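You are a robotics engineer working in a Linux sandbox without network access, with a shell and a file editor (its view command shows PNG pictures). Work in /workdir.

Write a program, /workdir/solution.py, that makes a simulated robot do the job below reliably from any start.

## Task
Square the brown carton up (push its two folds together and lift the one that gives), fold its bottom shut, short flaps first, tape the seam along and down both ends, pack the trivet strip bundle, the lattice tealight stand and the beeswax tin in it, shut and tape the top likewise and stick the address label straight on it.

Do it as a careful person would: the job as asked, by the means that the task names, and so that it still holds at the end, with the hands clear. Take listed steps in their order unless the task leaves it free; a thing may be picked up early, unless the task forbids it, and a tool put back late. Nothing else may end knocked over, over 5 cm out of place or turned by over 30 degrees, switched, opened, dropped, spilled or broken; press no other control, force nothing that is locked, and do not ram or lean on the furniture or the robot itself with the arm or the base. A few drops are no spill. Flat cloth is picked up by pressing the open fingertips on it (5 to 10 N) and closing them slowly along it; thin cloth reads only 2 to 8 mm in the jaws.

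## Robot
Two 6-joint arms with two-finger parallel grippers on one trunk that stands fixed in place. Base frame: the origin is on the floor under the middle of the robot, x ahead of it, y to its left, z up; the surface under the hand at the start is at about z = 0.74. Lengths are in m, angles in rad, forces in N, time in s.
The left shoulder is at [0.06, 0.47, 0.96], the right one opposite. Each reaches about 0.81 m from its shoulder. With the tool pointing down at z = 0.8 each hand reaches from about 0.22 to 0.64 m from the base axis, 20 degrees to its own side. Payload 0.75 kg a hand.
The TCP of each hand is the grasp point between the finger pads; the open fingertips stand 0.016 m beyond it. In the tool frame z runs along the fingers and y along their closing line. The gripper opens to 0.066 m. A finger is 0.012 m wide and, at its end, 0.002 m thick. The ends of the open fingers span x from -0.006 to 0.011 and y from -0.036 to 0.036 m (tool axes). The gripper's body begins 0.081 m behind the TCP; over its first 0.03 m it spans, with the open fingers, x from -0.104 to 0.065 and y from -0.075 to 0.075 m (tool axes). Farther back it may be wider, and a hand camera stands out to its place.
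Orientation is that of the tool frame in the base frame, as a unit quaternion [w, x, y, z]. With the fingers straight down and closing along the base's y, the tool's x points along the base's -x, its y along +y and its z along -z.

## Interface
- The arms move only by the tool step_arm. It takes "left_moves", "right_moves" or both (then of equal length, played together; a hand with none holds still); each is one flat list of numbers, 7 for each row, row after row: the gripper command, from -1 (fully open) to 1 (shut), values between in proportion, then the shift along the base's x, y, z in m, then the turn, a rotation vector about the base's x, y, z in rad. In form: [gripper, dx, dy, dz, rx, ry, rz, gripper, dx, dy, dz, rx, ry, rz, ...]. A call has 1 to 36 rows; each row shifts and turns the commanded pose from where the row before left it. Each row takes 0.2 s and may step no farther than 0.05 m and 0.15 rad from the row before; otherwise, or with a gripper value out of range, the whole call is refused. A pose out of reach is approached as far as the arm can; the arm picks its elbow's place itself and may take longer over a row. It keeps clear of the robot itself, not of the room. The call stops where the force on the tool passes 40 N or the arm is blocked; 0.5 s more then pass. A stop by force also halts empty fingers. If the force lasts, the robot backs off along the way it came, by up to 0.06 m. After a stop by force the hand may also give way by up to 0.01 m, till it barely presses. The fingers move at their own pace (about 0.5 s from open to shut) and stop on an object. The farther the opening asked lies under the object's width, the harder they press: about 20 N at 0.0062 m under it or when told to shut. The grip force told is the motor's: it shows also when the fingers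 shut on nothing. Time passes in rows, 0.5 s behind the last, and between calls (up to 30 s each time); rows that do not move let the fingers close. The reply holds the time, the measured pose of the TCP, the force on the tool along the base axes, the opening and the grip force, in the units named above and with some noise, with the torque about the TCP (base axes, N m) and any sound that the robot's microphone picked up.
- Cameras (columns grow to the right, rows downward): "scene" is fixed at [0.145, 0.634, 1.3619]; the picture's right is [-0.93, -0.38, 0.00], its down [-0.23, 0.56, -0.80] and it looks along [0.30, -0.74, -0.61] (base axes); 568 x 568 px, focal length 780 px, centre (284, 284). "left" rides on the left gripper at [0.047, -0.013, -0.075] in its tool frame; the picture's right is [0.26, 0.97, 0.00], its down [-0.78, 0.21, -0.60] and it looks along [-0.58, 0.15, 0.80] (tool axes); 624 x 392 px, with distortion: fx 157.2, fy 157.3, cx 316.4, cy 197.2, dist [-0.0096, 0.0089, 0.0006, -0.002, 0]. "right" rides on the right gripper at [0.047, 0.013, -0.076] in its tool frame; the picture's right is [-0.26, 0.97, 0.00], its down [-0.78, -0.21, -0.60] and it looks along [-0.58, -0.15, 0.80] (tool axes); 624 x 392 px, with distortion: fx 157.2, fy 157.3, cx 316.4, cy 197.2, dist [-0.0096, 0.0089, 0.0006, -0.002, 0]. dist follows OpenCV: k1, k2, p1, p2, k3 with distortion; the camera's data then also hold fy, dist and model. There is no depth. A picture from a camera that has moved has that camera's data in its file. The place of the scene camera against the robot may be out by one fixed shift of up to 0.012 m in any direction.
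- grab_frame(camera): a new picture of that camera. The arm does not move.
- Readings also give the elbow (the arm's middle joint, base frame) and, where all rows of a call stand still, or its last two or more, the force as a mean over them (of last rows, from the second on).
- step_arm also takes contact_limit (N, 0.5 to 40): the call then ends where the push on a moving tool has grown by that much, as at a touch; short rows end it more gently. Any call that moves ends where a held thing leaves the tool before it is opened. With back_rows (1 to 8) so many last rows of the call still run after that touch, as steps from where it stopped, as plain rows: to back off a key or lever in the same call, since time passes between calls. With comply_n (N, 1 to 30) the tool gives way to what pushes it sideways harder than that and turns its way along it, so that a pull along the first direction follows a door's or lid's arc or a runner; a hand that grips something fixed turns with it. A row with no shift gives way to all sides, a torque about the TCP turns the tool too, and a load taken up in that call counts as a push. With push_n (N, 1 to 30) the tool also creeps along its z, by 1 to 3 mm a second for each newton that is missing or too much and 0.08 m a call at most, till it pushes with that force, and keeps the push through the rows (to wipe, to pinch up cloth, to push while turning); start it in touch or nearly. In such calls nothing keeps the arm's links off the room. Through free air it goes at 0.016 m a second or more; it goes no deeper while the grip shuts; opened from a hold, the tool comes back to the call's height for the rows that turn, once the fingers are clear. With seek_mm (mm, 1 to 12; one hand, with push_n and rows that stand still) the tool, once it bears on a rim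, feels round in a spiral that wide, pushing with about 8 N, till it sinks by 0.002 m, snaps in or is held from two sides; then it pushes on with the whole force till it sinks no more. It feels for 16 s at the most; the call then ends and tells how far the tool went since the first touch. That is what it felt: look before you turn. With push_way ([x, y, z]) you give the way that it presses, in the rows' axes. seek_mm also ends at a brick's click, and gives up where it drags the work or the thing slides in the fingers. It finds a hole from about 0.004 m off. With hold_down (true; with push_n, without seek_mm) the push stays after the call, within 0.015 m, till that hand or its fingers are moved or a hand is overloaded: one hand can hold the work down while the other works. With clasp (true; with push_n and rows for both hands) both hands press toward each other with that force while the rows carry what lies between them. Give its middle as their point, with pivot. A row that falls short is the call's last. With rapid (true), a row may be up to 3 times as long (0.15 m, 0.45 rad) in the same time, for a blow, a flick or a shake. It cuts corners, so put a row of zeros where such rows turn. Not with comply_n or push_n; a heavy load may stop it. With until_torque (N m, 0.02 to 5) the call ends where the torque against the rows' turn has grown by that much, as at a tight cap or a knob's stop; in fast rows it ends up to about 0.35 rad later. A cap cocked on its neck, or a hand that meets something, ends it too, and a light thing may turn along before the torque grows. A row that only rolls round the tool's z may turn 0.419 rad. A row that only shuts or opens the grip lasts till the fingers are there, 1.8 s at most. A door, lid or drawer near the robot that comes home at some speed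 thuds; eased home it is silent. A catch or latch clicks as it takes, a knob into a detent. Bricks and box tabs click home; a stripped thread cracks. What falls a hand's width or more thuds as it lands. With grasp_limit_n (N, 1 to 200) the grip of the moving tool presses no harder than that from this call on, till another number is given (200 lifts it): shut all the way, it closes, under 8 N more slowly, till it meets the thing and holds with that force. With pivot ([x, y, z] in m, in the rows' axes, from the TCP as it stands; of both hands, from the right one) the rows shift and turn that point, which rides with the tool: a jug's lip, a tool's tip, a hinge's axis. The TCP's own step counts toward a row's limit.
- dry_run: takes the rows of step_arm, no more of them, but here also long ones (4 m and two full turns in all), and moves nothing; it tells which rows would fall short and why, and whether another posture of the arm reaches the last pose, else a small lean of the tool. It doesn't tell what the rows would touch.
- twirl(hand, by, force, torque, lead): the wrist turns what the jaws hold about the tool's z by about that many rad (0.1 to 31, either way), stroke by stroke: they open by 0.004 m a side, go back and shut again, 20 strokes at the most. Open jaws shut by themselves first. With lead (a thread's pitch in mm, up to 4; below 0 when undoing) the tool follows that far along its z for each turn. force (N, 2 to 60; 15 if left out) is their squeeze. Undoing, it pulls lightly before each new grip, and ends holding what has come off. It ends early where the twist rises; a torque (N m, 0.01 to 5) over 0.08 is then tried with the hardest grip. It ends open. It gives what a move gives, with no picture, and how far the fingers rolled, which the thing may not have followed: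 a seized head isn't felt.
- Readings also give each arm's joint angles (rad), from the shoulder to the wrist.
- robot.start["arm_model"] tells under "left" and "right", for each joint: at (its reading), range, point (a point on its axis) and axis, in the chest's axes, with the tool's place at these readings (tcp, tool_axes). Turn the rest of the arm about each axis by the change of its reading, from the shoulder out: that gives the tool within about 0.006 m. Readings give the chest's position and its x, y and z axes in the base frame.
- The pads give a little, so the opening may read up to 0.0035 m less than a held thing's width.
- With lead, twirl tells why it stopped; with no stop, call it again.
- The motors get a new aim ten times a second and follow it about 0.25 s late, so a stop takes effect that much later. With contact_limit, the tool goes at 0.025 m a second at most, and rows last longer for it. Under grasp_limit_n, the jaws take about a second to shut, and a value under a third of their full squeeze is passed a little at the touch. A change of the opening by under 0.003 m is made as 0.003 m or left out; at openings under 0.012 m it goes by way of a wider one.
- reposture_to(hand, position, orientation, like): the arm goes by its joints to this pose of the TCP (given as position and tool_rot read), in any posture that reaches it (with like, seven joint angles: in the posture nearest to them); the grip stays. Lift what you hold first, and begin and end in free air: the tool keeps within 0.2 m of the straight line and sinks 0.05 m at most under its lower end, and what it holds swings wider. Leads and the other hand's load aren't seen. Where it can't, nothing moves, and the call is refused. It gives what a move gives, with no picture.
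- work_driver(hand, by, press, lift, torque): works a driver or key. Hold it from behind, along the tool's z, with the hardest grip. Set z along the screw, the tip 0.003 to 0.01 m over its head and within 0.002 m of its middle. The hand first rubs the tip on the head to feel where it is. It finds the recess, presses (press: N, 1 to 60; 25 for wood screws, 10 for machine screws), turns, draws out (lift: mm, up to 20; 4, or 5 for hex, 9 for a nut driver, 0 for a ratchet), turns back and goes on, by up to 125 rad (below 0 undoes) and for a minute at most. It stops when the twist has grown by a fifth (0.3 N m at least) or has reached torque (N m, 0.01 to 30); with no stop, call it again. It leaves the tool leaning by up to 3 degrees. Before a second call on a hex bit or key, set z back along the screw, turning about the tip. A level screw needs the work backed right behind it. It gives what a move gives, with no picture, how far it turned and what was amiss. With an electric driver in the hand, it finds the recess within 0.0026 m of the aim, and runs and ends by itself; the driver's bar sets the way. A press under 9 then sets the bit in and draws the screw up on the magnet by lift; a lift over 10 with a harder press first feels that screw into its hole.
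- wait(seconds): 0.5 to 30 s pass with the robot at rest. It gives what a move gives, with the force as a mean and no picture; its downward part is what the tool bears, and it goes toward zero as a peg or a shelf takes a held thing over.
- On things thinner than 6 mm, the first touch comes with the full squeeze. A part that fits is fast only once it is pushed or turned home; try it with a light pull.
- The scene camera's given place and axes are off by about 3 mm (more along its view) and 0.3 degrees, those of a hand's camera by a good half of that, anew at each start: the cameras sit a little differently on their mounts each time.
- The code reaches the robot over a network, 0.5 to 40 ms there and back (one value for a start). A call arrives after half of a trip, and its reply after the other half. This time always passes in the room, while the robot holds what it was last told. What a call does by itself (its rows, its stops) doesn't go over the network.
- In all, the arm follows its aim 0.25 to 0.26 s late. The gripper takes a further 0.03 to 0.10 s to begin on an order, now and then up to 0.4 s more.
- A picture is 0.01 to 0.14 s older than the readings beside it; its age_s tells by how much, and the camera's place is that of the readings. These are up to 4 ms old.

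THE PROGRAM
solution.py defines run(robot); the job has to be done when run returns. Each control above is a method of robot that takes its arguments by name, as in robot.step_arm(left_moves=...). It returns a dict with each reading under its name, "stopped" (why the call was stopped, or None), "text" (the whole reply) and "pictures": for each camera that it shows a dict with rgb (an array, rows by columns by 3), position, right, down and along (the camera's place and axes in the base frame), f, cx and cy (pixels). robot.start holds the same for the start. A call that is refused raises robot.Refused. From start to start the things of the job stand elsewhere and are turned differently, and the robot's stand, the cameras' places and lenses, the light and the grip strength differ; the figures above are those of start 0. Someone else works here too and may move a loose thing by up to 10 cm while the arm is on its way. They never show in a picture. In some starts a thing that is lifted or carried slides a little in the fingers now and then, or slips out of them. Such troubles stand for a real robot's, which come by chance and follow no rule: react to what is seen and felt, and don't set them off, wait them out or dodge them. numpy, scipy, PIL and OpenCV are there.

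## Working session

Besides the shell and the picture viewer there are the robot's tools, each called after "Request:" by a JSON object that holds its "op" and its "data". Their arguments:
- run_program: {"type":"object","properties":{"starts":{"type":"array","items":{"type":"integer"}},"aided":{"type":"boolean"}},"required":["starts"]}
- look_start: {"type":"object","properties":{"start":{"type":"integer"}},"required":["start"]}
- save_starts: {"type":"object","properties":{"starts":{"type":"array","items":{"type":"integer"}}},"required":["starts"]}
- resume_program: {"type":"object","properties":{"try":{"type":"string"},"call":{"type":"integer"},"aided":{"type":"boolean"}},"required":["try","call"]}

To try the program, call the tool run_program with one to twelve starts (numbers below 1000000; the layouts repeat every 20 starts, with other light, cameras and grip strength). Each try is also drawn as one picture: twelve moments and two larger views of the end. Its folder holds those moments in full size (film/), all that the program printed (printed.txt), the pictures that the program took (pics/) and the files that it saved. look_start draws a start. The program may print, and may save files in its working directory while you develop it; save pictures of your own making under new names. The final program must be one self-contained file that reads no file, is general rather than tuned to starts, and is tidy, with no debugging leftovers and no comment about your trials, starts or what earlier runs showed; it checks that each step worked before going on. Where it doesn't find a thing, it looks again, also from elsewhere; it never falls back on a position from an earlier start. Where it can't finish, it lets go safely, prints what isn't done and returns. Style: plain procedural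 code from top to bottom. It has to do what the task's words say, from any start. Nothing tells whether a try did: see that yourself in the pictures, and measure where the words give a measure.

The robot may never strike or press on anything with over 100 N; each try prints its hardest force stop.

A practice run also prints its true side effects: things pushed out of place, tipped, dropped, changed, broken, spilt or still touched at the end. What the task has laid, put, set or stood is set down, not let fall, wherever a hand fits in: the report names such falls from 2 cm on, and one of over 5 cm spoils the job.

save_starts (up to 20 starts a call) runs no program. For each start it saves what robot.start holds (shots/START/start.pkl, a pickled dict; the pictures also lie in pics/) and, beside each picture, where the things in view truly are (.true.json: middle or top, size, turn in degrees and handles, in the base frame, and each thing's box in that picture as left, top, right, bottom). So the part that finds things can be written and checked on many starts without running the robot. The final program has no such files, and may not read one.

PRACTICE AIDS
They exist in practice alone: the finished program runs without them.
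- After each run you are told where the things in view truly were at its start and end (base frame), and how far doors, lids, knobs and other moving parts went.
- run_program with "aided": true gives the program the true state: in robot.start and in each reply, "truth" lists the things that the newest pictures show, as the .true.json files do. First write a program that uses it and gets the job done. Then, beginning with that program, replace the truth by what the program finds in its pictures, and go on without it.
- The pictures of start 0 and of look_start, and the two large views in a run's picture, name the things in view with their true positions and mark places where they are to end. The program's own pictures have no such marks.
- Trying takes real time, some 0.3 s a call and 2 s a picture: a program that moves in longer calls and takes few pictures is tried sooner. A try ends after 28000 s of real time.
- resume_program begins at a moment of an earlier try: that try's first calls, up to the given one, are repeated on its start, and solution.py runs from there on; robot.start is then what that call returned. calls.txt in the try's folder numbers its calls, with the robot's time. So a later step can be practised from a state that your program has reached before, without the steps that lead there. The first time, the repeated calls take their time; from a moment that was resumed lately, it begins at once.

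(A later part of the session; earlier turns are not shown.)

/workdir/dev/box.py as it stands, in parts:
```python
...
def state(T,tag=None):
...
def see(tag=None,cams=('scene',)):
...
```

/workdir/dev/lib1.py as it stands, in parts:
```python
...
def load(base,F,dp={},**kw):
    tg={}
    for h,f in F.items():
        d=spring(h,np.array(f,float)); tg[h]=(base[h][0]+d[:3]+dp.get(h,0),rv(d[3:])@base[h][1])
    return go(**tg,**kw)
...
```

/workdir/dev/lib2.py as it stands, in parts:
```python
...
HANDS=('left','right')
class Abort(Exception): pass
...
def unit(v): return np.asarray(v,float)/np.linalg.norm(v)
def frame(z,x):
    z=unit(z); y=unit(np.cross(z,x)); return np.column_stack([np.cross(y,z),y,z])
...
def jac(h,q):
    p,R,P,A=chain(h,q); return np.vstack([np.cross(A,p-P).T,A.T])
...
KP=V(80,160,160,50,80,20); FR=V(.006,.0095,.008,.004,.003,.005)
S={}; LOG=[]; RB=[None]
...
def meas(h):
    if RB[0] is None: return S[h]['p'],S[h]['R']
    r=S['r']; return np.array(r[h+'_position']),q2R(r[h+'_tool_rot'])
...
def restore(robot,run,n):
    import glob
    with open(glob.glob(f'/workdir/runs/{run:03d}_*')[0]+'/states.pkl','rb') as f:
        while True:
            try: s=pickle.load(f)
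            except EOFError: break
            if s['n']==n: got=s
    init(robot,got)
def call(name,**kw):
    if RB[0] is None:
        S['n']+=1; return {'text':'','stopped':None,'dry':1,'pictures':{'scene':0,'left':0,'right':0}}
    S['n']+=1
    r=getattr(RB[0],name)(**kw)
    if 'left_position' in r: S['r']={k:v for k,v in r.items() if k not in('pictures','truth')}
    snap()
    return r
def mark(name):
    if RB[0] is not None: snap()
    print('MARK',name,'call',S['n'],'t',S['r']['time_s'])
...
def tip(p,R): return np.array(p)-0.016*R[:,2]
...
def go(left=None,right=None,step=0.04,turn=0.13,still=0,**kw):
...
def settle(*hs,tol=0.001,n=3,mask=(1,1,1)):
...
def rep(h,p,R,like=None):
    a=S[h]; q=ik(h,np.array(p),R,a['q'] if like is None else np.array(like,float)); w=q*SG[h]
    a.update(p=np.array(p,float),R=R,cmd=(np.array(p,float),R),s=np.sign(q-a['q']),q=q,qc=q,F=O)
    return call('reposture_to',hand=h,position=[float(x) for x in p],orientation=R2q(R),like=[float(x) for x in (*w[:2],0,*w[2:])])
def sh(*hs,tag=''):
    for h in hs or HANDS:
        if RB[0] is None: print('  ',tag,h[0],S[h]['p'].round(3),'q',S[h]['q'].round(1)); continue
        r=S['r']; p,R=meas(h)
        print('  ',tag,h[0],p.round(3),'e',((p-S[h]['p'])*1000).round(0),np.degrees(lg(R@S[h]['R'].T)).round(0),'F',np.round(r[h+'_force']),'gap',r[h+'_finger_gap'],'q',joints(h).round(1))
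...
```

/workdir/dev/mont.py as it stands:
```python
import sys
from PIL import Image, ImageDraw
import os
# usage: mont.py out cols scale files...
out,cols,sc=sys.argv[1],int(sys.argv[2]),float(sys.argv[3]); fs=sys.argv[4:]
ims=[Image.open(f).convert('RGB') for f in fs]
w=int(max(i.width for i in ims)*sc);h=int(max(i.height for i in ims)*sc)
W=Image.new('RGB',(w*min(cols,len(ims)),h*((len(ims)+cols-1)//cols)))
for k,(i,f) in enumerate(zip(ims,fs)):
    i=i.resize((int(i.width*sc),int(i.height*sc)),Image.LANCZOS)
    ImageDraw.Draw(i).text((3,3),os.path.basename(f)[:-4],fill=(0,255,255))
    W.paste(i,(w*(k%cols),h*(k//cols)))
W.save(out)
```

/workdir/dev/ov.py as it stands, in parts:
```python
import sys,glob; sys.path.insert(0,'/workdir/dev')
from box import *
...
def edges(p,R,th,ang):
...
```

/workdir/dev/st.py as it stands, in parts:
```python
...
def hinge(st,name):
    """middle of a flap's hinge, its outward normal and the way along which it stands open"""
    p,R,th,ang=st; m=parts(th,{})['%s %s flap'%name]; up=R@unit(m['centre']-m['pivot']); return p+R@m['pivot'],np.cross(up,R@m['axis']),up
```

```bash
cd /workdir
cat >> dev/lib2.py <<'E'
def stiffness(h):
    J=jac(h,S[h]['q'])[:3]; return np.linalg.inv(J/KP@J.T)
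def track(left=None,right=None,limit=10,gain=0.8,**kw):
    """go, pushing with what the last step showed to be needed"""
    t={}
    for h,v in zip(HANDS,(left,right)):
        if v is None: continue
        F=S[h]['F']+gain*stiffness(h)@(S[h]['p']-meas(h)[0]); F=F*min(1,limit/max(np.linalg.norm(F),1e-9))
        t[h]=(list(v)+[None]*3)[:3]+[F]
    return go(**t,free=False,**kw)
def fs(tag=''):
    print('    ',tag,*['%s F%s e%s'%(h[0],S[h]['F'].round(1),((meas(h)[0]-S[h]['p'])*1000).round(0)) for h in HANDS])
E
cat > solution.py <<'E'
import sys; sys.path.insert(0,'/workdir/dev')
from st import *
@guard
def run(robot):
    restore(robot,40,189)
    st=see('before'); p,R,th,_=st; u=R[:,0]
    def pose(h,a,r=0.055,back=0,up=0):
        c,out,_=hinge(st,('front' if h=='left' else 'back','bottom')); a=np.radians(a); s=1 if h=='left' else -1
        c=c-u*((c-p)@u)
        z=unit(-Z+0.7*s*u-0.45*out); T=frame(z,Z)
        n=np.cos(a)*out+np.sin(a)*Z
        return tip(c+r*(-np.sin(a)*out+np.cos(a)*Z)+(back+0.006)*n+up*Z,T),T,1
    for h in HANDS: rep(h,*pose(h,0,back=0.03,up=0.07)[:2],like=(*S[h]['q'][:3],0,1,0))
    go(*[pose(h,0,back=0.025) for h in HANDS]); settle(*HANDS); sh()
    for a in (0,8,16,24,32,40,50,60,70,80,88,94,94):
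        track(*[pose(h,a) for h in HANDS],step=0.008,limit=12); an=see(a)[3]; fs()
        if robot and a>30 and an.get('front bottom flap',90)<a-30: sh(); raise Abort('jam')
    mark('down')
    call('wait',seconds=25); see('waited')
    go(*[pose(h,80,up=0.01) for h in HANDS],step=0.01,free=False); see('rel')
    go(*[pose(h,40,up=0.02) for h in HANDS],step=0.01,free=False); see('rel')
    go(*[pose(h,40,up=0.06) for h in HANDS]); see('up')
    mark('long')
E
dev/dry | grep -v "yaw -8" | grep -v "F\["
```

```text
    l [ 0.243 -0.112  0.979] q [-1.3  0.5  1.3  0.4  0.7  2.5]
    r [ 0.46  -0.117  0.979] q [0.5 0.7 0.9 0.7 1.6 1.4]
MARK down call 205 t 256.1
MARK long call 209 t 256.1
```

Request:
{"op": "resume_program", "data": {"try": "040_start2", "call": 189, "aided": true}}

```text
start 2: the program ran to its end; ended at 268 s after 21 calls; force stops 0; side effects: order carton front bottom is still touched; picture: runs/044_start2/film.png
truly, at the start (base frame, m): brown carton middle [0.371, -0.112, 0.742], turned -94.0 degrees; trivet strip bundle middle [0.488, 0.189, 0.749], turned 120.0 degrees; brown carton inside top [0.326, -0.11, 0.813], turned -94.0 degrees; lattice tealight stand middle [0.52, 0.034, 0.76], turned -112.0 degrees; beeswax tin middle [0.327, 0.083, 0.75], turned 36.0 degrees; address label middle [0.62, 0.187, 0.815], turned -103.0 degrees; brown carton left bottom flap middle [0.291, -0.072, 0.748], turned to 0.0 degrees (shut 90.0, open 0.0); brown carton front bottom flap middle [0.285, -0.107, 0.742], turned to 0.0 degrees (shut 90.0, open 0.0); brown carton left wall middle [0.373, -0.077, 0.748], turned to 2.0 degrees (shut 90.0, open 0.0); brown carton back bottom flap middle [0.276, -0.247, 0.751], turned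 to 0.0 degrees (shut 90.0, open 0.0); brown carton back wall middle [0.362, -0.252, 0.751], turned to 178.0 degrees (shut 90.0, open 0.0); brown carton left top flap middle [0.455, -0.082, 0.748], turned to 0.0 degrees (shut 90.0, open 0.0); brown carton front top flap middle [0.457, -0.118, 0.742], turned to 0.0 degrees (shut 90.0, open 0.0); label feeder middle [0.645, 0.181, 0.777], turned -103.0 degrees; brown carton back top flap middle [0.448, -0.257, 0.751], turned to 0.0 degrees (shut 90.0, open 0.0); leaflet middle [0.694, -0.167, 0.873], turned -91.0 degrees
truly, at the end (base frame, m): brown carton middle [0.329, -0.113, 0.861], turned -81.0 degrees; trivet strip bundle middle [0.488, 0.189, 0.749], turned 120.0 degrees; brown carton inside top [0.399, -0.102, 0.906], turned -81.0 degrees; lattice tealight stand middle [0.522, 0.038, 0.76], turned -114.0 degrees; beeswax tin middle [0.327, 0.083, 0.75], turned 36.0 degrees; address label middle [0.62, 0.187, 0.815], turned -103.0 degrees; brown carton front bottom flap middle [0.346, -0.11, 0.943], turned to 29.0 degrees (shut 90.0, open 0.0); brown carton back bottom flap middle [0.458, -0.095, 0.945], turned to 21.6 degrees (shut 90.0, open 0.0); brown carton right bottom flap middle [0.411, -0.173, 0.911], turned to 84.7 degrees (shut 90.0, open 0.0); brown carton left bottom flap middle [0.388, -0.033, 0.911], turned to 85.9 degrees (shut 90.0, open 0.0); brown carton back wall middle [0.471, -0.093, 0.861], turned to 91.2 degrees (shut 90.0, open 0.0); brown carton right wall middle [0.416, -0.209, 0.861], turned to 88.8 degrees (shut 90.0, open 0.0); brown carton left wall middle [0.384, 0.003, 0.861], turned to 88.8 degrees (shut 90.0, open 0.0); brown carton front top flap middle [0.325, -0.113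, 0.775], turned to -5.1 degrees (shut 90.0, open 0.0); brown carton back top flap middle [0.467, -0.094, 0.775], turned to 5.7 degrees (shut 90.0, open 0.0); brown carton right top flap middle [0.416, -0.209, 0.779], turned to 0.0 degrees (shut 90.0, open 0.0)
truly, parts that move: brown carton left bottom flap turns from 90 (shut) to 0 (open) degrees: 0 at the start, 0 to 85.9 on the way, 85.9 at the end; brown carton front bottom flap turns from 90 (shut) to 0 (open) degrees: 0 at the start, -1.4 to 29 on the way, 29 at the end; brown carton left wall turns from 90 (shut) to 0 (open) degrees: 2 at the start, 2 to 90 on the way, 88.8 at the end; brown carton back bottom flap turns from 90 (shut) to 0 (open) degrees: 0 at the start, -1.4 to 27.4 on the way, 21.6 at the end; brown carton back wall turns from 90 (shut) to 0 (open) degrees: 178 at the start, 90 to 178 on the way, 91.2 at the end; brown carton left top flap turns from 90 (shut) to 0 (open) degrees: 0 at the start, 0 to 1.2 on the way, 1.2 at the end; brown carton front top flap turns from 90 (shut) to 0 (open) degrees: 0 at the start, -5.1 to 1.4 on the way, -5.1 at the end; brown carton back top flap turns from 90 (shut) to 0 (open) degrees: 0 at the start, 0 to 5.7 on the way, 5.7 at the end
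```

```bash
cd /workdir && dev/p
```

```text
/workdir/runs/044_start2
before n=190 t=256 [ 0.352 -0.114  0.861] yaw -87 Z [-0.  0. -1.] th 87 lb=82 rb=81 
    l [ 0.243 -0.112  0.978] e [-0. -0. -1.] [0. 0. 0.] F [-0.  5. -3.] gap 0.0 q [-1.3  0.5  1.3  0.4  0.8  2.5]
    r [ 0.461 -0.118  0.979] e [ 1. -0. -0.] [-0. -0.  0.] F [ 3.  2. -3.] gap 0.0 q [0.5 0.7 0.9 0.7 1.6 1.4]
0 n=196 t=262 [ 0.357 -0.115  0.861] yaw -87 Z [-0.  0. -1.] th 87 lb=82 rb=81 
      l F[-0.3  0.9  0.4] e[-3. -0. -1.] r F[-0.2 -0.   0.1] e[1. 2. 4.]
8 n=198 t=263 [ 0.356 -0.116  0.861] yaw -87 Z [-0.  0. -1.] th 88 bb=5 fb=4 lb=82 rb=81 
      l F[0.4 0.3 0.4] e[-7. -2. -2.] r F[-1.6 -1.5 -1.1] e[ 2. -1.  3.]
16 n=200 t=264 [ 0.356 -0.117  0.861] yaw -87 Z [-0.  0. -1.] th 88 bb=9 fb=7 lb=82 rb=81 
      l F[ 1.8 -0.2  0.6] e[-11.  -3.  -1.] r F[-2.6 -1.7 -1.9] e[ 4. -3.  1.]
24 n=202 t=265 [ 0.356 -0.117  0.861] yaw -87 Z [-0.  0. -1.] th 89 bb=15 fb=12 lb=82 rb=81 
      l F[ 4.  -0.9  0.4] e[-13.  -4.   1.] r F[-4.  -1.6 -2.4] e[ 4. -3.  1.]
32 n=204 t=266 [ 0.357 -0.117  0.861] yaw -87 Z [-0.  0. -1.] th 90 bb=22 fb=21 lb=82 rb=82 
      l F[ 6.9 -2.4 -0.2] e[-10.  -5.   1.] r F[-5.2 -1.3 -2.7] e[ 4. -3.  4.]
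40 n=206 t=266 [ 0.356 -0.118  0.861] yaw -87 Z [-0.  0. -1.] th 90 bb=24 fb=24 lb=82 rb=82 
      l F[ 8.1 -1.  -0.3] e[-15.  -6.   5.] r F[-5.9 -0.2 -4.2] e[ 8. -3.  5.]
50 n=208 t=267 [ 0.354 -0.121  0.861] yaw -85 Z [-0.  0. -1.] th 90 bb=27 bt=1 fb=27 lb=83 rb=83 
      l F[11.2 -1.8 -1.7] e[-20. -11.   9.] r F[-8.6 -0.3 -5.7] e[10. -5.  9.]
60 n=210 t=268 [ 0.4   -0.103  0.861] yaw -81 Z [-0. -0. -1.] th 89 bb=21 bt=5 fb=29 ft=-5 lb=85 rb=84 
      l F[11.6 -0.9 -2.9] e[20.  5. 15.] r F[-9.3  0.7 -7.6] e[-13.   8.   1.]
    l [ 0.339 -0.103  0.972] e [20.  5. 15.] [-2. -1.  2.] F [-12.  10.  13.] gap 0.0 q [-1.2  0.6  1.2  0.3  0.7  2.7]
    r [ 0.372 -0.113  0.958] e [-13.   8.   1.] [-0.  1.  2.] F [12.  3.  7.] gap 0.0 q [0.6 0.4 1.4 0.7 1.4 1.3]
ABORT jam [165, 17]
```

```bash
cd /workdir
cat > solution.py <<'E'
import sys; sys.path.insert(0,'/workdir/dev')
from st import *
@guard
def run(robot):
    restore(robot,40,189)
    st=see('before'); p,R,th,_=st; u=R[:,0]
    H={}
    for h in HANDS:
        c,out,_=hinge(st,('front' if h=='left' else 'back','bottom')); H[h]=c-u*((c-p)@u),out
    def pose(h,a,r=0.05,back=0,up=0):
        c,out=H[h]; a=np.radians(a); s=1 if h=='left' else -1
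        z=unit(-Z+0.7*s*u-0.45*out); T=frame(z,Z)
        n=np.cos(a)*out+np.sin(a)*Z
        return tip(c+r*(-np.sin(a)*out+np.cos(a)*Z)+(back+0.006)*n+up*Z,T),T,1
    def angle(h):
        c,out=H[h]; p,T=meas(h); d=p+0.016*T[:,2]-c; return np.degrees(np.arctan2(-d@out,d[2]))+7
    for h in HANDS: rep(h,*pose(h,0,back=0.03,up=0.07)[:2],like=(*S[h]['q'][:3],0,1,0))
    go(*[pose(h,0,back=0.025) for h in HANDS]); settle(*HANDS); sh()
    a=-8
    for i in range(30):
        a=min(a+8,np.mean([angle(h) for h in HANDS])+10,98) if i else 0
        track(*[pose(h,a) for h in HANDS],step=0.008,limit=12); an=see('%.0f'%a)[3]; fs()
        if a==98: break
    mark('down')
    call('wait',seconds=25); see('waited')
    go(*[pose(h,80,up=0.01) for h in HANDS],step=0.01,free=False); see('rel')
    go(*[pose(h,40,up=0.02) for h in HANDS],step=0.01,free=False); see('rel')
    go(*[pose(h,40,up=0.06) for h in HANDS]); see('up')
    mark('long')
E
dev/dry | grep -v "yaw -8" | grep -v "F\["
```

```text
    l [ 0.243 -0.112  0.974] q [-1.3  0.5  1.3  0.4  0.7  2.5]
    r [ 0.46  -0.117  0.974] q [0.5 0.7 1.  0.7 1.6 1.4]
MARK down call 206 t 256.1
MARK long call 210 t 256.1
```

Request:
{"op": "resume_program", "data": {"try": "040_start2", "call": 189, "aided": true}}

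```text
start 2: the program ran to its end; ended at 307 s after 53 calls; force stops 0; side effects: none; picture: runs/045_start2/film.png
truly, at the start (base frame, m): brown carton middle [0.371, -0.112, 0.742], turned -94.0 degrees; trivet strip bundle middle [0.488, 0.189, 0.749], turned 120.0 degrees; brown carton inside top [0.326, -0.11, 0.813], turned -94.0 degrees; lattice tealight stand middle [0.52, 0.034, 0.76], turned -112.0 degrees; beeswax tin middle [0.327, 0.083, 0.75], turned 36.0 degrees; address label middle [0.62, 0.187, 0.815], turned -103.0 degrees; brown carton left bottom flap middle [0.291, -0.072, 0.748], turned to 0.0 degrees (shut 90.0, open 0.0); brown carton front bottom flap middle [0.285, -0.107, 0.742], turned to 0.0 degrees (shut 90.0, open 0.0); brown carton left wall middle [0.373, -0.077, 0.748], turned to 2.0 degrees (shut 90.0, open 0.0); brown carton back bottom flap middle [0.276, -0.247, 0.751], turned to 0.0 degrees (shut 90.0, open 0.0); brown carton back wall middle [0.362, -0.252, 0.751], turned to 178.0 degrees (shut 90.0, open 0.0); brown carton left top flap middle [0.455, -0.082, 0.748], turned to 0.0 degrees (shut 90.0, open 0.0); brown carton front top flap middle [0.457, -0.118, 0.742], turned to 0.0 degrees (shut 90.0, open 0.0); label feeder middle [0.645, 0.181, 0.777], turned -103.0 degrees; brown carton back top flap middle [0.448, -0.257, 0.751], turned to 0.0 degrees (shut 90.0, open 0.0); leaflet middle [0.694, -0.167, 0.873], turned -91.0 degrees
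truly, at the end (base frame, m): brown carton middle [0.346, -0.103, 0.861], turned -96.0 degrees; trivet strip bundle middle [0.488, 0.189, 0.749], turned 120.0 degrees; brown carton inside top [0.417, -0.111, 0.906], turned -96.0 degrees; lattice tealight stand middle [0.522, 0.038, 0.76], turned -114.0 degrees; beeswax tin middle [0.327, 0.083, 0.75], turned 36.0 degrees; address label middle [0.62, 0.187, 0.815], turned -103.0 degrees; brown carton front bottom flap middle [0.359, -0.104, 0.945], turned to 21.7 degrees (shut 90.0, open 0.0); brown carton back bottom flap middle [0.474, -0.118, 0.945], turned to 23.6 degrees (shut 90.0, open 0.0); brown carton right bottom flap middle [0.41, -0.182, 0.912], turned to 83.5 degrees (shut 90.0, open 0.0); brown carton left bottom flap middle [0.425, -0.04, 0.913], turned to 83.0 degrees (shut 90.0, open 0.0); brown carton back wall middle [0.488, -0.119, 0.861], turned to 90.5 degrees (shut 90.0, open 0.0); brown carton right wall middle [0.406, -0.217, 0.861], turned to 89.5 degrees (shut 90.0, open 0.0); brown carton left wall middle [0.429, -0.005, 0.861], turned to 89.5 degrees (shut 90.0, open 0.0); brown carton front top flap middle [0.345, -0.103, 0.775], turned to -0.8 degrees (shut 90.0, open 0.0); brown carton back top flap middle [0.488, -0.119, 0.775], turned to 1.3 degrees (shut 90.0, open 0.0); brown carton right top flap middle [0.405, -0.217, 0.779], turned to 0.0 degrees (shut 90.0, open 0.0)
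truly, parts that move: brown carton left bottom flap turns from 90 (shut) to 0 (open) degrees: 0 at the start, 0 to 86.8 on the way, 83 at the end; brown carton front bottom flap turns from 90 (shut) to 0 (open) degrees: 0 at the start, -1.4 to 49 on the way, 21.7 at the end; brown carton left wall turns from 90 (shut) to 0 (open) degrees: 2 at the start, 2 to 89.9 on the way, 89.5 at the end; brown carton back bottom flap turns from 90 (shut) to 0 (open) degrees: 0 at the start, -1.4 to 51.7 on the way, 23.6 at the end; brown carton back wall turns from 90 (shut) to 0 (open) degrees: 178 at the start, 90.1 to 178 on the way, 90.5 at the end; brown carton left top flap turns from 90 (shut) to 0 (open) degrees: 0 at the start, 0 to 1.2 on the way, 1.2 at the end; brown carton front top flap turns from 90 (shut) to 0 (open) degrees: 0 at the start, -1.1 to 1.4 on the way, -0.8 at the end; brown carton back top flap turns from 90 (shut) to 0 (open) degrees: 0 at the start, 0 to 5.5 on the way, 1.3 at the end
```

```bash
cd /workdir && dev/p
```

```text
/workdir/runs/045_start2
before n=190 t=256 [ 0.352 -0.114  0.861] yaw -87 Z [-0.  0. -1.] th 87 lb=82 rb=81 
    l [ 0.243 -0.111  0.972] e [-0.  1. -3.] [0. 1. 1.] F [ 0. -6. -1.] gap 0.0 q [-1.3  0.5  1.3  0.4  0.7  2.5]
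    r [ 0.46  -0.117  0.975] e [0. 0. 1.] [-0. -0.  0.] F [ 7.  3. -1.] gap 0.0 q [0.5 0.7 1.  0.7 1.6 1.4]
0 n=198 t=264 [ 0.356 -0.115  0.862] yaw -86 Z [-0. -0. -1.] th 87 lb=82 rb=81 
      l F[ 0.1 -0.5  0.5] e[-3. -2.  3.] r F[-0.1 -0.1 -0.3] e[1. 1. 2.]
8 n=200 t=264 [ 0.355 -0.117  0.861] yaw -88 Z [-0. -0. -1.] th 88 bb=3 fb=4 lb=82 rb=81 
      l F[ 0.6 -0.2 -0.1] e[-7. -2.  2.] r F[-1.  -1.  -0.8] e[ 3. -1.  1.]
12 n=202 t=265 [ 0.356 -0.117  0.861] yaw -88 Z [-0.  0. -1.] th 88 bb=7 fb=6 lb=82 rb=81 
      l F[ 2.5 -1.8 -1.1] e[-8. -3.  1.] r F[-2.4 -1.5 -1.1] e[ 3. -1.  1.]
16 n=204 t=266 [ 0.356 -0.117  0.861] yaw -88 Z [-0.  0. -1.] th 88 bb=10 fb=9 lb=82 rb=81 
      l F[ 3.9 -1.7 -1.4] e[-8. -4.  1.] r F[-3.8 -1.8 -1.5] e[ 3. -2.  1.]
20 n=206 t=267 [ 0.356 -0.118  0.861] yaw -89 Z [-0.  0. -1.] th 89 bb=14 fb=13 lb=82 rb=81 
      l F[ 5.3 -1.5 -1.8] e[-7. -4.  1.] r F[-4.5 -1.6 -1.9] e[ 2. -2.  1.]
24 n=208 t=268 [ 0.356 -0.118  0.861] yaw -89 Z [-0.  0. -1.] th 89 bb=17 fb=16 lb=82 rb=81 
      l F[ 5.8  0.4 -1.8] e[-8. -4.  2.] r F[-5.1 -1.1 -2.3] e[ 3. -2.  1.]
28 n=210 t=268 [ 0.358 -0.117  0.861] yaw -90 Z [-0.  0. -1.] th 90 bb=22 fb=22 lb=82 rb=82 
      l F[ 6.6  2.  -1.9] e[-4. -3.  1.] r F[-5.8 -0.8 -2.7] e[ 1. -1.  0.]
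35 n=212 t=269 [ 0.358 -0.117  0.861] yaw -90 Z [-0.  0. -1.] th 90 bb=24 fb=23 lb=82 rb=82 
      l F[ 6.7  3.7 -1.8] e[-8. -3.  3.] r F[-5.9 -0.4 -2.9] e[ 6. -1.  2.]
36 n=214 t=270 [ 0.357 -0.117  0.861] yaw -90 Z [-0.  0. -1.] th 90 bb=25 fb=25 lb=82 rb=82 
      l F[ 8.8  2.3 -2.9] e[-8. -3.  3.] r F[-8.6 -1.6 -3.4] e[ 5. -1.  2.]
38 n=216 t=271 [ 0.357 -0.117  0.861] yaw -90 Z [-0.  0. -1.] th 90 bb=27 fb=27 lb=83 rb=83 
      l F[10.8  1.1 -4. ] e[-7. -4.  3.] r F[-10.6  -2.2  -4. ] e[ 4. -2.  2.]
41 n=218 t=271 [ 0.37  -0.109  0.861] yaw -96 Z [-0.  0. -1.] th 90 bb=51 bt=2 fb=49 lb=86 rb=87 
      l F[11.1  1.4 -4.3] e[19.  8. -5.] r F[-11.   -2.   -4.4] e[-9.  3. -3.]
49 n=220 t=272 [ 0.386 -0.107  0.861] yaw -97 Z [-0.  0. -1.] th 90 bb=23 bt=5 fb=46 lb=86 rb=85 
      l F[ 7.1  2.8 -2.7] e[28. 12.  1.] r F[-7.3 -1.  -3.8] e[-16.   9.  -1.]
57 n=222 t=273 [ 0.409 -0.111  0.861] yaw -96 Z [ 0. -0. -1.] th 89 bb=23 bt=2 fb=25 lb=84 rb=84 
      l F[ 2.6  1.8 -2.7] e[20.  8. -1.] r F[-1.3 -0.7 -3.8] e[-7.  5. -4.]
65 n=224 t=274 [ 0.409 -0.111  0.861] yaw -96 Z [ 0. -0. -1.] th 89 bb=23 bt=2 fb=22 lb=83 rb=84 
      l F[-1.4  2.6 -1.9] e[ 3.  5. -7.] r F[ 0.4 -2.1 -2.2] e[-1.  1. -1.]
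73 n=226 t=275 [ 0.409 -0.111  0.861] yaw -96 Z [ 0. -0. -1.] th 89 bb=23 bt=2 fb=22 lb=83 rb=84 
      l F[-1.1  0.3 -0.8] e[-1.  2. -3.] r F[ 0.2 -2.8 -1.5] e[-0. -2. -0.]
81 n=228 t=275 [ 0.409 -0.111  0.861] yaw -96 Z [ 0. -0. -1.] th 89 bb=23 bt=2 fb=22 lb=83 rb=84 
      l F[-0.4 -1.4 -0.6] e[-3. -1.  1.] r F[ 0.9 -1.7 -1.9] e[ 2. -1.  0.]
89 n=230 t=276 [ 0.409 -0.111  0.861] yaw -96 Z [-0. -0. -1.] th 89 bb=23 bt=2 fb=22 lb=83 rb=84 
      l F[ 0.3 -1.7 -0.8] e[-3. -1.  0.] r F[ 0.5 -1.2 -2.1] e[ 2. -2.  2.]
97 n=232 t=277 [ 0.413 -0.112  0.861] yaw -96 Z [-0.  0. -1.] th 89 bb=25 bt=2 fb=22 lb=83 rb=84 
      l F[ 0.9 -1.7 -1. ] e[-2. -1.  1.] r F[ 0.4 -0.3 -3.2] e[ 2. -1.  4.]
98 n=234 t=278 [ 0.416 -0.112  0.862] yaw -96 Z [-0.01  0.   -1.  ] th 90 bb=28 bt=4 fb=21 lb=83 rb=84 
      l F[ 1.3 -1.7 -1.3] e[ 1. -0. -1.] r F[ 0.2  0.4 -4.9] e[ 1. -0.  3.]
MARK down call 234 t 277.6
waited n=236 t=303 [ 0.417 -0.112  0.861] yaw -96 Z [-0. -0. -1.] th 90 bb=29 bt=5 fb=21 lb=83 rb=84 
rel n=238 t=304 [ 0.417 -0.111  0.861] yaw -96 Z [-0. -0. -1.] th 90 bb=23 fb=21 lb=83 rb=83 
rel n=240 t=306 [ 0.417 -0.111  0.861] yaw -96 Z [-0. -0. -1.] th 90 bb=23 fb=21 lb=83 rb=83 
up n=242 t=307 [ 0.417 -0.111  0.861] yaw -96 Z [-0. -0. -1.] th 90 bb=23 fb=21 lb=83 rb=83 
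MARK long call 242 t 306.7
```

```bash
cd /workdir
cat > solution.py <<'E'
import sys; sys.path.insert(0,'/workdir/dev')
from st import *
@guard
def run(robot):
    restore(robot,40,189); st=state(S['T']); p,R,th,_=st; u=R[:,0]
    restore(robot,45,218)
    H={}
    for h in HANDS:
        c,out,_=hinge(st,('front' if h=='left' else 'back','bottom')); H[h]=c-u*((c-p)@u),out
    def pose(h,a,r=0.05,back=0,up=0,F=0):
        c,out=H[h]; a=np.radians(a); s=1 if h=='left' else -1
        z=unit(-Z+0.7*s*u-0.45*out); T=frame(z,Z)
        n=np.cos(a)*out+np.sin(a)*Z
        return tip(c+r*(-np.sin(a)*out+np.cos(a)*Z)+(back+0.006)*n+up*Z,T),T,1,-F*n
    for a,F in ((62,4),(75,4),(88,5),(96,6)):
        go(*[pose(h,a,F=F,r=0.045) for h in HANDS],step=0.01,free=False); see(a); fs()
    mark('down')
    call('wait',seconds=25); see('waited')
    go(*[pose(h,80,up=0.005) for h in HANDS],step=0.01,free=False); see('rel')
    go(*[pose(h,40,up=0.01) for h in HANDS],step=0.01,free=False); see('rel')
    go(*[pose(h,40,up=0.06) for h in HANDS]); see('up')
    mark('long')
E
dev/dry | grep -v "yaw -" | grep -v "F\["
```

```text
MARK down call 222 t 271.4
MARK long call 226 t 271.4
```

Request:
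{"op": "resume_program", "data": {"try": "045_start2", "call": 218, "aided": true}}

```text
start 2: the program ran to its end; ended at 304 s after 16 calls; force stops 0; side effects: none; picture: runs/046_start2/film.png
truly, at the start (base frame, m): brown carton middle [0.371, -0.112, 0.742], turned -94.0 degrees; trivet strip bundle middle [0.488, 0.189, 0.749], turned 120.0 degrees; brown carton inside top [0.326, -0.11, 0.813], turned -94.0 degrees; lattice tealight stand middle [0.52, 0.034, 0.76], turned -112.0 degrees; beeswax tin middle [0.327, 0.083, 0.75], turned 36.0 degrees; address label middle [0.62, 0.187, 0.815], turned -103.0 degrees; brown carton left bottom flap middle [0.291, -0.072, 0.748], turned to 0.0 degrees (shut 90.0, open 0.0); brown carton front bottom flap middle [0.285, -0.107, 0.742], turned to 0.0 degrees (shut 90.0, open 0.0); brown carton left wall middle [0.373, -0.077, 0.748], turned to 2.0 degrees (shut 90.0, open 0.0); brown carton back bottom flap middle [0.276, -0.247, 0.751], turned to 0.0 degrees (shut 90.0, open 0.0); brown carton back wall middle [0.362, -0.252, 0.751], turned to 178.0 degrees (shut 90.0, open 0.0); brown carton left top flap middle [0.455, -0.082, 0.748], turned to 0.0 degrees (shut 90.0, open 0.0); brown carton front top flap middle [0.457, -0.118, 0.742], turned to 0.0 degrees (shut 90.0, open 0.0); label feeder middle [0.645, 0.181, 0.777], turned -103.0 degrees; brown carton back top flap middle [0.448, -0.257, 0.751], turned to 0.0 degrees (shut 90.0, open 0.0); leaflet middle [0.694, -0.167, 0.873], turned -91.0 degrees
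truly, at the end (base frame, m): brown carton middle [0.297, -0.101, 0.861], turned -97.0 degrees; trivet strip bundle middle [0.488, 0.189, 0.749], turned 120.0 degrees; brown carton inside top [0.368, -0.109, 0.906], turned -97.0 degrees; lattice tealight stand middle [0.522, 0.038, 0.76], turned -114.0 degrees; beeswax tin middle [0.327, 0.083, 0.75], turned 36.0 degrees; address label middle [0.62, 0.187, 0.815], turned -103.0 degrees; brown carton front bottom flap middle [0.325, -0.104, 0.934], turned to 53.1 degrees (shut 90.0, open 0.0); brown carton back bottom flap middle [0.411, -0.116, 0.934], turned to 51.6 degrees (shut 90.0, open 0.0); brown carton left bottom flap middle [0.376, -0.039, 0.91], turned to 87.4 degrees (shut 90.0, open 0.0); brown carton right bottom flap middle [0.36, -0.181, 0.91], turned to 87.3 degrees (shut 90.0, open 0.0); brown carton back wall middle [0.439, -0.119, 0.861], turned to 90.6 degrees (shut 90.0, open 0.0); brown carton left wall middle [0.381, -0.004, 0.861], turned to 89.4 degrees (shut 90.0, open 0.0); brown carton right wall middle [0.355, -0.216, 0.861], turned to 89.4 degrees (shut 90.0, open 0.0); brown carton front top flap middle [0.298, -0.101, 0.775], turned to 1.9 degrees (shut 90.0, open 0.0); brown carton back top flap middle [0.439, -0.119, 0.775], turned to 0.1 degrees (shut 90.0, open 0.0); brown carton left top flap middle [0.38, -0.005, 0.779], turned to 1.2 degrees (shut 90.0, open 0.0)
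truly, parts that move: brown carton left bottom flap turns from 90 (shut) to 0 (open) degrees: 0 at the start, 0 to 90 on the way, 87.4 at the end; brown carton front bottom flap turns from 90 (shut) to 0 (open) degrees: 0 at the start, -1.4 to 90.3 on the way, 53.1 at the end; brown carton left wall turns from 90 (shut) to 0 (open) degrees: 2 at the start, 2 to 89.9 on the way, 89.4 at the end; brown carton back bottom flap turns from 90 (shut) to 0 (open) degrees: 0 at the start, -1.4 to 88.2 on the way, 51.6 at the end; brown carton back wall turns from 90 (shut) to 0 (open) degrees: 178 at the start, 90.1 to 178 on the way, 90.6 at the end; brown carton left top flap turns from 90 (shut) to 0 (open) degrees: 0 at the start, 0 to 1.2 on the way, 1.2 at the end; brown carton front top flap turns from 90 (shut) to 0 (open) degrees: 0 at the start, -0.1 to 2.4 on the way, 1.9 at the end; brown carton back top flap turns from 90 (shut) to 0 (open) degrees: 0 at the start, 0 to 2.3 on the way, 0.1 at the end
```

```bash
cd /workdir && dev/p
```

```text
/workdir/runs/046_start2
62 n=220 t=272 [ 0.371 -0.109  0.861] yaw -97 Z [-0.  0. -1.] th 90 bb=58 bt=2 fb=59 lb=87 rb=87 
      l F[ 1.9  0.1 -3.5] e[15.  6.  2.] r F[-1.9 -0.1 -3.5] e[-4.  4.  5.]
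75 n=222 t=273 [ 0.371 -0.109  0.861] yaw -97 Z [ 0.  0. -1.] th 90 bb=66 bt=2 fb=68 lb=88 rb=88 
      l F[ 1.   0.1 -3.9] e[12.  4.  3.] r F[-1.  -0.1 -3.9] e[-4.  5.  6.]
88 n=224 t=274 [ 0.369 -0.109  0.861] yaw -97 Z [ 0.  0. -1.] th 90 bb=77 fb=88 ft=2 lb=89 rb=89 
      l F[ 0.2  0.  -5. ] e[ 9.  4. -1.] r F[-0.2 -0.  -5. ] e[-5.  5.  3.]
96 n=226 t=275 [ 0.369 -0.109  0.861] yaw -97 Z [-0.  0. -1.] th 90 bb=85 fb=90 ft=1 lb=90 rb=90 
      l F[-0.6 -0.  -6. ] e[10.  4.  3.] r F[ 0.6  0.  -6. ] e[-5.  5.  1.]
MARK down call 226 t 275.1
waited n=228 t=301 [ 0.369 -0.109  0.861] yaw -97 Z [-0. -0. -1.] th 90 bb=88 fb=90 ft=1 lb=90 rb=90 
rel n=230 t=302 [ 0.368 -0.11   0.861] yaw -97 Z [-0.  0. -1.] th 90 bb=66 fb=71 ft=2 lb=88 rb=88 
rel n=232 t=303 [ 0.368 -0.11   0.861] yaw -97 Z [-0.  0. -1.] th 89 bb=51 fb=53 ft=1 lb=87 rb=87 
up n=234 t=304 [ 0.368 -0.11   0.861] yaw -97 Z [-0.  0. -1.] th 89 bb=51 fb=53 ft=1 lb=87 rb=87 
MARK long call 234 t 304.0
```

```bash
cd /workdir
cat runs/015_start0/solution.py; cat runs/017_start0/solution.py; grep -v '^[ .]*$' runs/015_start0/printed.txt | cut -c1-200; ls runs/015_start0/pics runs/017_start0/pics; python3 - <<'E'
import json,glob
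for f in glob.glob('/workdir/shots/2/pics/*.true.json'):
    d=json.load(open(f))
    for t in (d if isinstance(d,list) else d.get('things',d)):
        if 'gun' in t['name']: print(f,t)
E
```

```text
import sys; sys.path.insert(0,'/workdir/dev')
from lib1 import *
def run(robot):
    init(robot); Z=V(0,0,1)
    Y=Rz(7); H=V(0.358,-0.571,0.769)
    R=Y@Ry(-20)@DOWN; G=H+Y@V(-0.008,0,0)
    go(left=(V(0.25,0.25,1.05),DOWN),right=(G+0.1*Z,R,-0.5))
    go(right=(G+0.003*Z,),step=0.025); settle({'right':G},n=2); sh('right')
    go(right=(None,None,1),still=3); sh('right'); print(S['r']['right_grip_force'])
    go(right=(G+V(0.03,0,0.15),Y@Ry(-20)@DOWN),step=0.015); sh('right'); gun(tr('lift',('right','scene')))
    go(right=(G+V(0.1,0,0.3),Y@Ry(-10)@DOWN),step=0.015,still=3); sh('right'); gun(tr('lift',('right','scene')))
    go(right=(G+V(0.05,0.1,0.3),Y@Ry(-30)@DOWN),step=0.015,still=3); sh('right'); gun(tr('lift',('right','scene')))
    go(right=(V(0.42,-0.2,1.06),Rz(-12)@DOWN),left=(V(0.3,0.1,0.95),Rz(-60)@Ry(-45)@DOWN),step=0.015,still=3); sh('right'); gun(tr('lift',('right','left','scene')))
    mark('up')
    quiet()
import sys; sys.path.insert(0,'/workdir/dev')
from lib1 import *
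def run(robot):
    restore(robot,16,25); Z=V(0,0,1)
    Y=Rz(-12); u=Y@V(0,-1,0); C=V(0.432,-0.167,0.752)
    R=S['right']['R']; rol=V(0.07,-0.0335,0.244)
    def st(tag):
        sh('right'); gun(tr(tag,('left','scene')))
    go(left=(S['left']['p']+0.08*Z,None,-1))
    pp,RR=lookat('left',V(0.42,-0.24,0.76),V(0.30,-0.06,0.87),-Z); print(pp,RR[:,2]); go(left=(pp,RR))
    go(right=(S['right']['p']-0.012*Z,),step=0.003,still=3); print(S['r']['text'][-100:]); st('press')
    go(right=(S['right']['p']+0.05*u,),step=0.008); st('roll')
    go(right=(S['right']['p']+0.05*Z,),step=0.008); st('lift')
    mark('a')
    N=S['right']['p']+R@rol; R=rv(np.radians(30)*(Y@V(1,0,0)))@R
    go(right=(N-R@rol-0.03*u,R),step=0.015); st('lean')
    touch('right',-0.06*Z,5); go(right=(S['right']['p']-0.008*Z,),step=0.003,still=3); st('press')
    go(right=(S['right']['p']+0.05*u,),step=0.008); st('roll')
    go(right=(S['right']['p']+0.05*Z,),step=0.008); st('lift')
    quiet()
    r [ 0.348 -0.572  0.766] e [-1.  4.  5.] [ 1. -0.  1.] F [ 0.  0. -2.] gap 0.0499 q [-0.5  0.3  2.5  1.2  0.2 -1.7]
    r [ 0.347 -0.572  0.766] e [-2.  4.  4.] [1. 0. 1.] F [-1.  1. -1.] gap 0.022 q [-0.5  0.3  2.5  1.1  0.2 -1.7]
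20.0
    r [ 0.374 -0.569  0.914] e [-6.  3. -5.] [2. 1. 0.] F [ 0. -0. -7.] gap 0.022 q [-0.4 -0.1  2.3  0.3  0.8 -0.7]
lift n=8 t=11 [0.432, -0.167, 0.742] -102.0 0 bb=0 bt=0 bw=178 ft=0 rt=0 rw=2
   gun [0.461, -0.539, 0.853] 8.0 37 h [0.389, -0.567, 0.909] in tool: h [-0.013  0.     0.009] c [-0.066  0.017  0.087]
    r [ 0.448 -0.572  1.065] e [-2. -0. -4.] [1. 1. 0.] F [-8.  1. -8.] gap 0.0217 q [-0.3  0.   1.5  0.1  1.5 -0.4]
lift n=11 t=14 [0.432, -0.167, 0.742] -102.0 0 bb=0 bt=0 bw=178 rw=2
   gun [0.46, -0.548, 0.954] 61.0 88 h [0.46, -0.569, 1.047] in tool: h [-0.01   0.001  0.02 ] c [0.003 0.02  0.113]
    r [ 0.401 -0.472  1.065] e [ 1.  0. -4.] [1. 2. 0.] F [ 6. -1. -2.] gap 0.0217 q [-0.1 -0.4  2.   0.1  1.  -0.2]
lift n=14 t=17 [0.432, -0.167, 0.742] -102.0 0 bb=0 bt=0 bw=178 ft=0
   gun [0.431, -0.447, 0.957] 18.0 80 h [0.418, -0.469, 1.048] in tool: h [-0.007  0.     0.023] c [0.023 0.019 0.111]
    r [ 0.421 -0.202  1.056] e [ 1. -3. -4.] [-1.  0. -0.] F [-8. -7. -9.] gap 0.0217 q [ 0.6  0.3  1.1 -0.   1.7  0.8]
lift n=18 t=22 [0.432, -0.167, 0.742] -102.0 0 bb=0 bw=178 fb=0 ft=0 lb=0 lt=0 lw=2
   gun [0.401, -0.183, 0.946] 169.0 109 h [0.427, -0.206, 1.034] in tool: h [-0.007 -0.002  0.022] c [0.023 0.016 0.11 ]
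MARK up call 18
runs/015_start0/pics:
000_left.json
000_left.png
000_right.json
000_right.png
000_scene.json
000_scene.png
008_right.json
008_right.png
010_scene.json
010_scene.png
012_right.json
012_right.png
013_scene.json
013_scene.png
015_right.json
015_right.png
016_scene.json
016_scene.png
018_right.json
018_right.png
019_left.json
019_left.png
020_scene.json
020_scene.png

runs/017_start0/pics:
033_scene.json
033_scene.png
037_left.json
037_left.png
038_scene.json
038_scene.png
040_left.json
040_left.png
041_scene.json
041_scene.png
043_left.json
043_left.png
044_scene.json
044_scene.png
046_left.json
046_left.png
047_scene.json
047_scene.png
050_left.json
050_left.png
051_scene.json
051_scene.png
053_left.json
053_left.png
054_scene.json
054_scene.png
056_left.json
056_left.png
057_scene.json
057_scene.png
```

```bash
cd /workdir && python3 dev/mont.py /tmp/m.png 2 1.0 runs/015_start0/pics/019_left.png runs/017_start0/pics/037_left.png runs/017_start0/pics/050_left.png runs/015_start0/pics/008_right.png; ls runs/*/pics/*right.png | head -40; grep -l "red tape gun" shots/*/pics/*.json | head -30
```

```text
runs/002_start0/pics/000_right.png
runs/002_start0/pics/010_right.png
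runs/002_start0/pics/014_right.png
runs/002_start0/pics/017_right.png
runs/002_start0/pics/020_right.png
runs/002_start0/pics/022_right.png
runs/002_start0/pics/024_right.png
runs/003_start9/pics/000_right.png
runs/003_start9/pics/015_right.png
runs/004_start9/pics/000_right.png
runs/005_start9/pics/000_right.png
runs/006_start9/pics/000_right.png
runs/006_start9/pics/010_right.png
runs/007_start8/pics/000_right.png
runs/007_start8/pics/019_right.png
runs/007_start8/pics/023_right.png
runs/007_start8/pics/040_right.png
runs/007_start8/pics/043_right.png
runs/008_start8/pics/044_right.png
runs/008_start8/pics/061_right.png
runs/009_start8/pics/079_right.png
runs/010_start8/pics/084_right.png
runs/010_start8/pics/109_right.png
runs/011_start8/pics/000_right.png
runs/011_start8/pics/003_right.png
runs/011_start8/pics/008_right.png
runs/011_start8/pics/010_right.png
runs/011_start8/pics/013_right.png
runs/011_start8/pics/017_right.png
runs/012_start0/pics/000_right.png
runs/013_start0/pics/000_right.png
runs/013_start0/pics/004_right.png
runs/013_start0/pics/006_right.png
runs/013_start0/pics/008_right.png
runs/013_start0/pics/011_right.png
runs/013_start0/pics/017_right.png
runs/013_start0/pics/021_right.png
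runs/013_start0/pics/023_right.png
runs/013_start0/pics/026_right.png
runs/013_start0/pics/029_right.png
shots/0/pics/000_left.true.json
shots/0/pics/000_right.true.json
shots/0/pics/000_scene.true.json
shots/11/pics/000_left.true.json
shots/11/pics/000_right.true.json
shots/11/pics/000_scene.true.json
```

View /tmp/m.png

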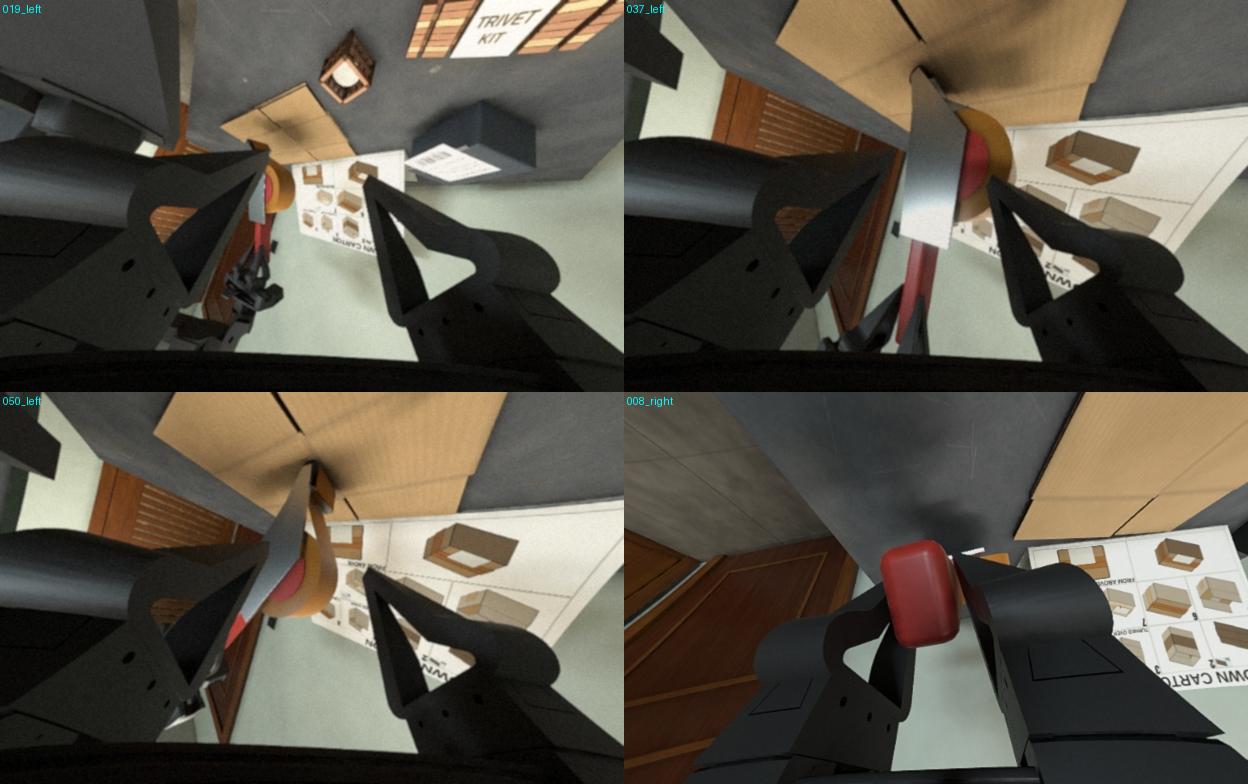

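```bash
cd /workdir && python3 - <<'E'
import json,glob,cv2,numpy as np
out=[]
for f in sorted(glob.glob('runs/01[123]*/pics/*right.png'))+sorted(glob.glob('runs/002*/pics/*right.png')):
    im=cv2.imread(f).astype(int); b,g,r=im[...,0],im[...,1],im[...,2]
    m=(r>130)&(g<0.45*r)&(b<0.45*r)&(abs(g-b)<25); out.append((m.sum(),f))
out.sort(reverse=True); print(out[:8])
import subprocess; subprocess.run(['python3','dev/mont.py','/tmp/m.png','2','1.0']+[f for _,f in out[:6]])
E
```

```text
[(np.int64(14777), 'runs/011_start8/pics/008_right.png'), (np.int64(14767), 'runs/011_start8/pics/017_right.png'), (np.int64(11963), 'runs/011_start8/pics/010_right.png'), (np.int64(9500), 'runs/013_start0/pics/023_right.png'), (np.int64(6711), 'runs/013_start0/pics/017_right.png'), (np.int64(6274), 'runs/013_start0/pics/021_right.png'), (np.int64(4322), 'runs/011_start8/pics/003_right.png'), (np.int64(4097), 'runs/011_start8/pics/013_right.png')]
```

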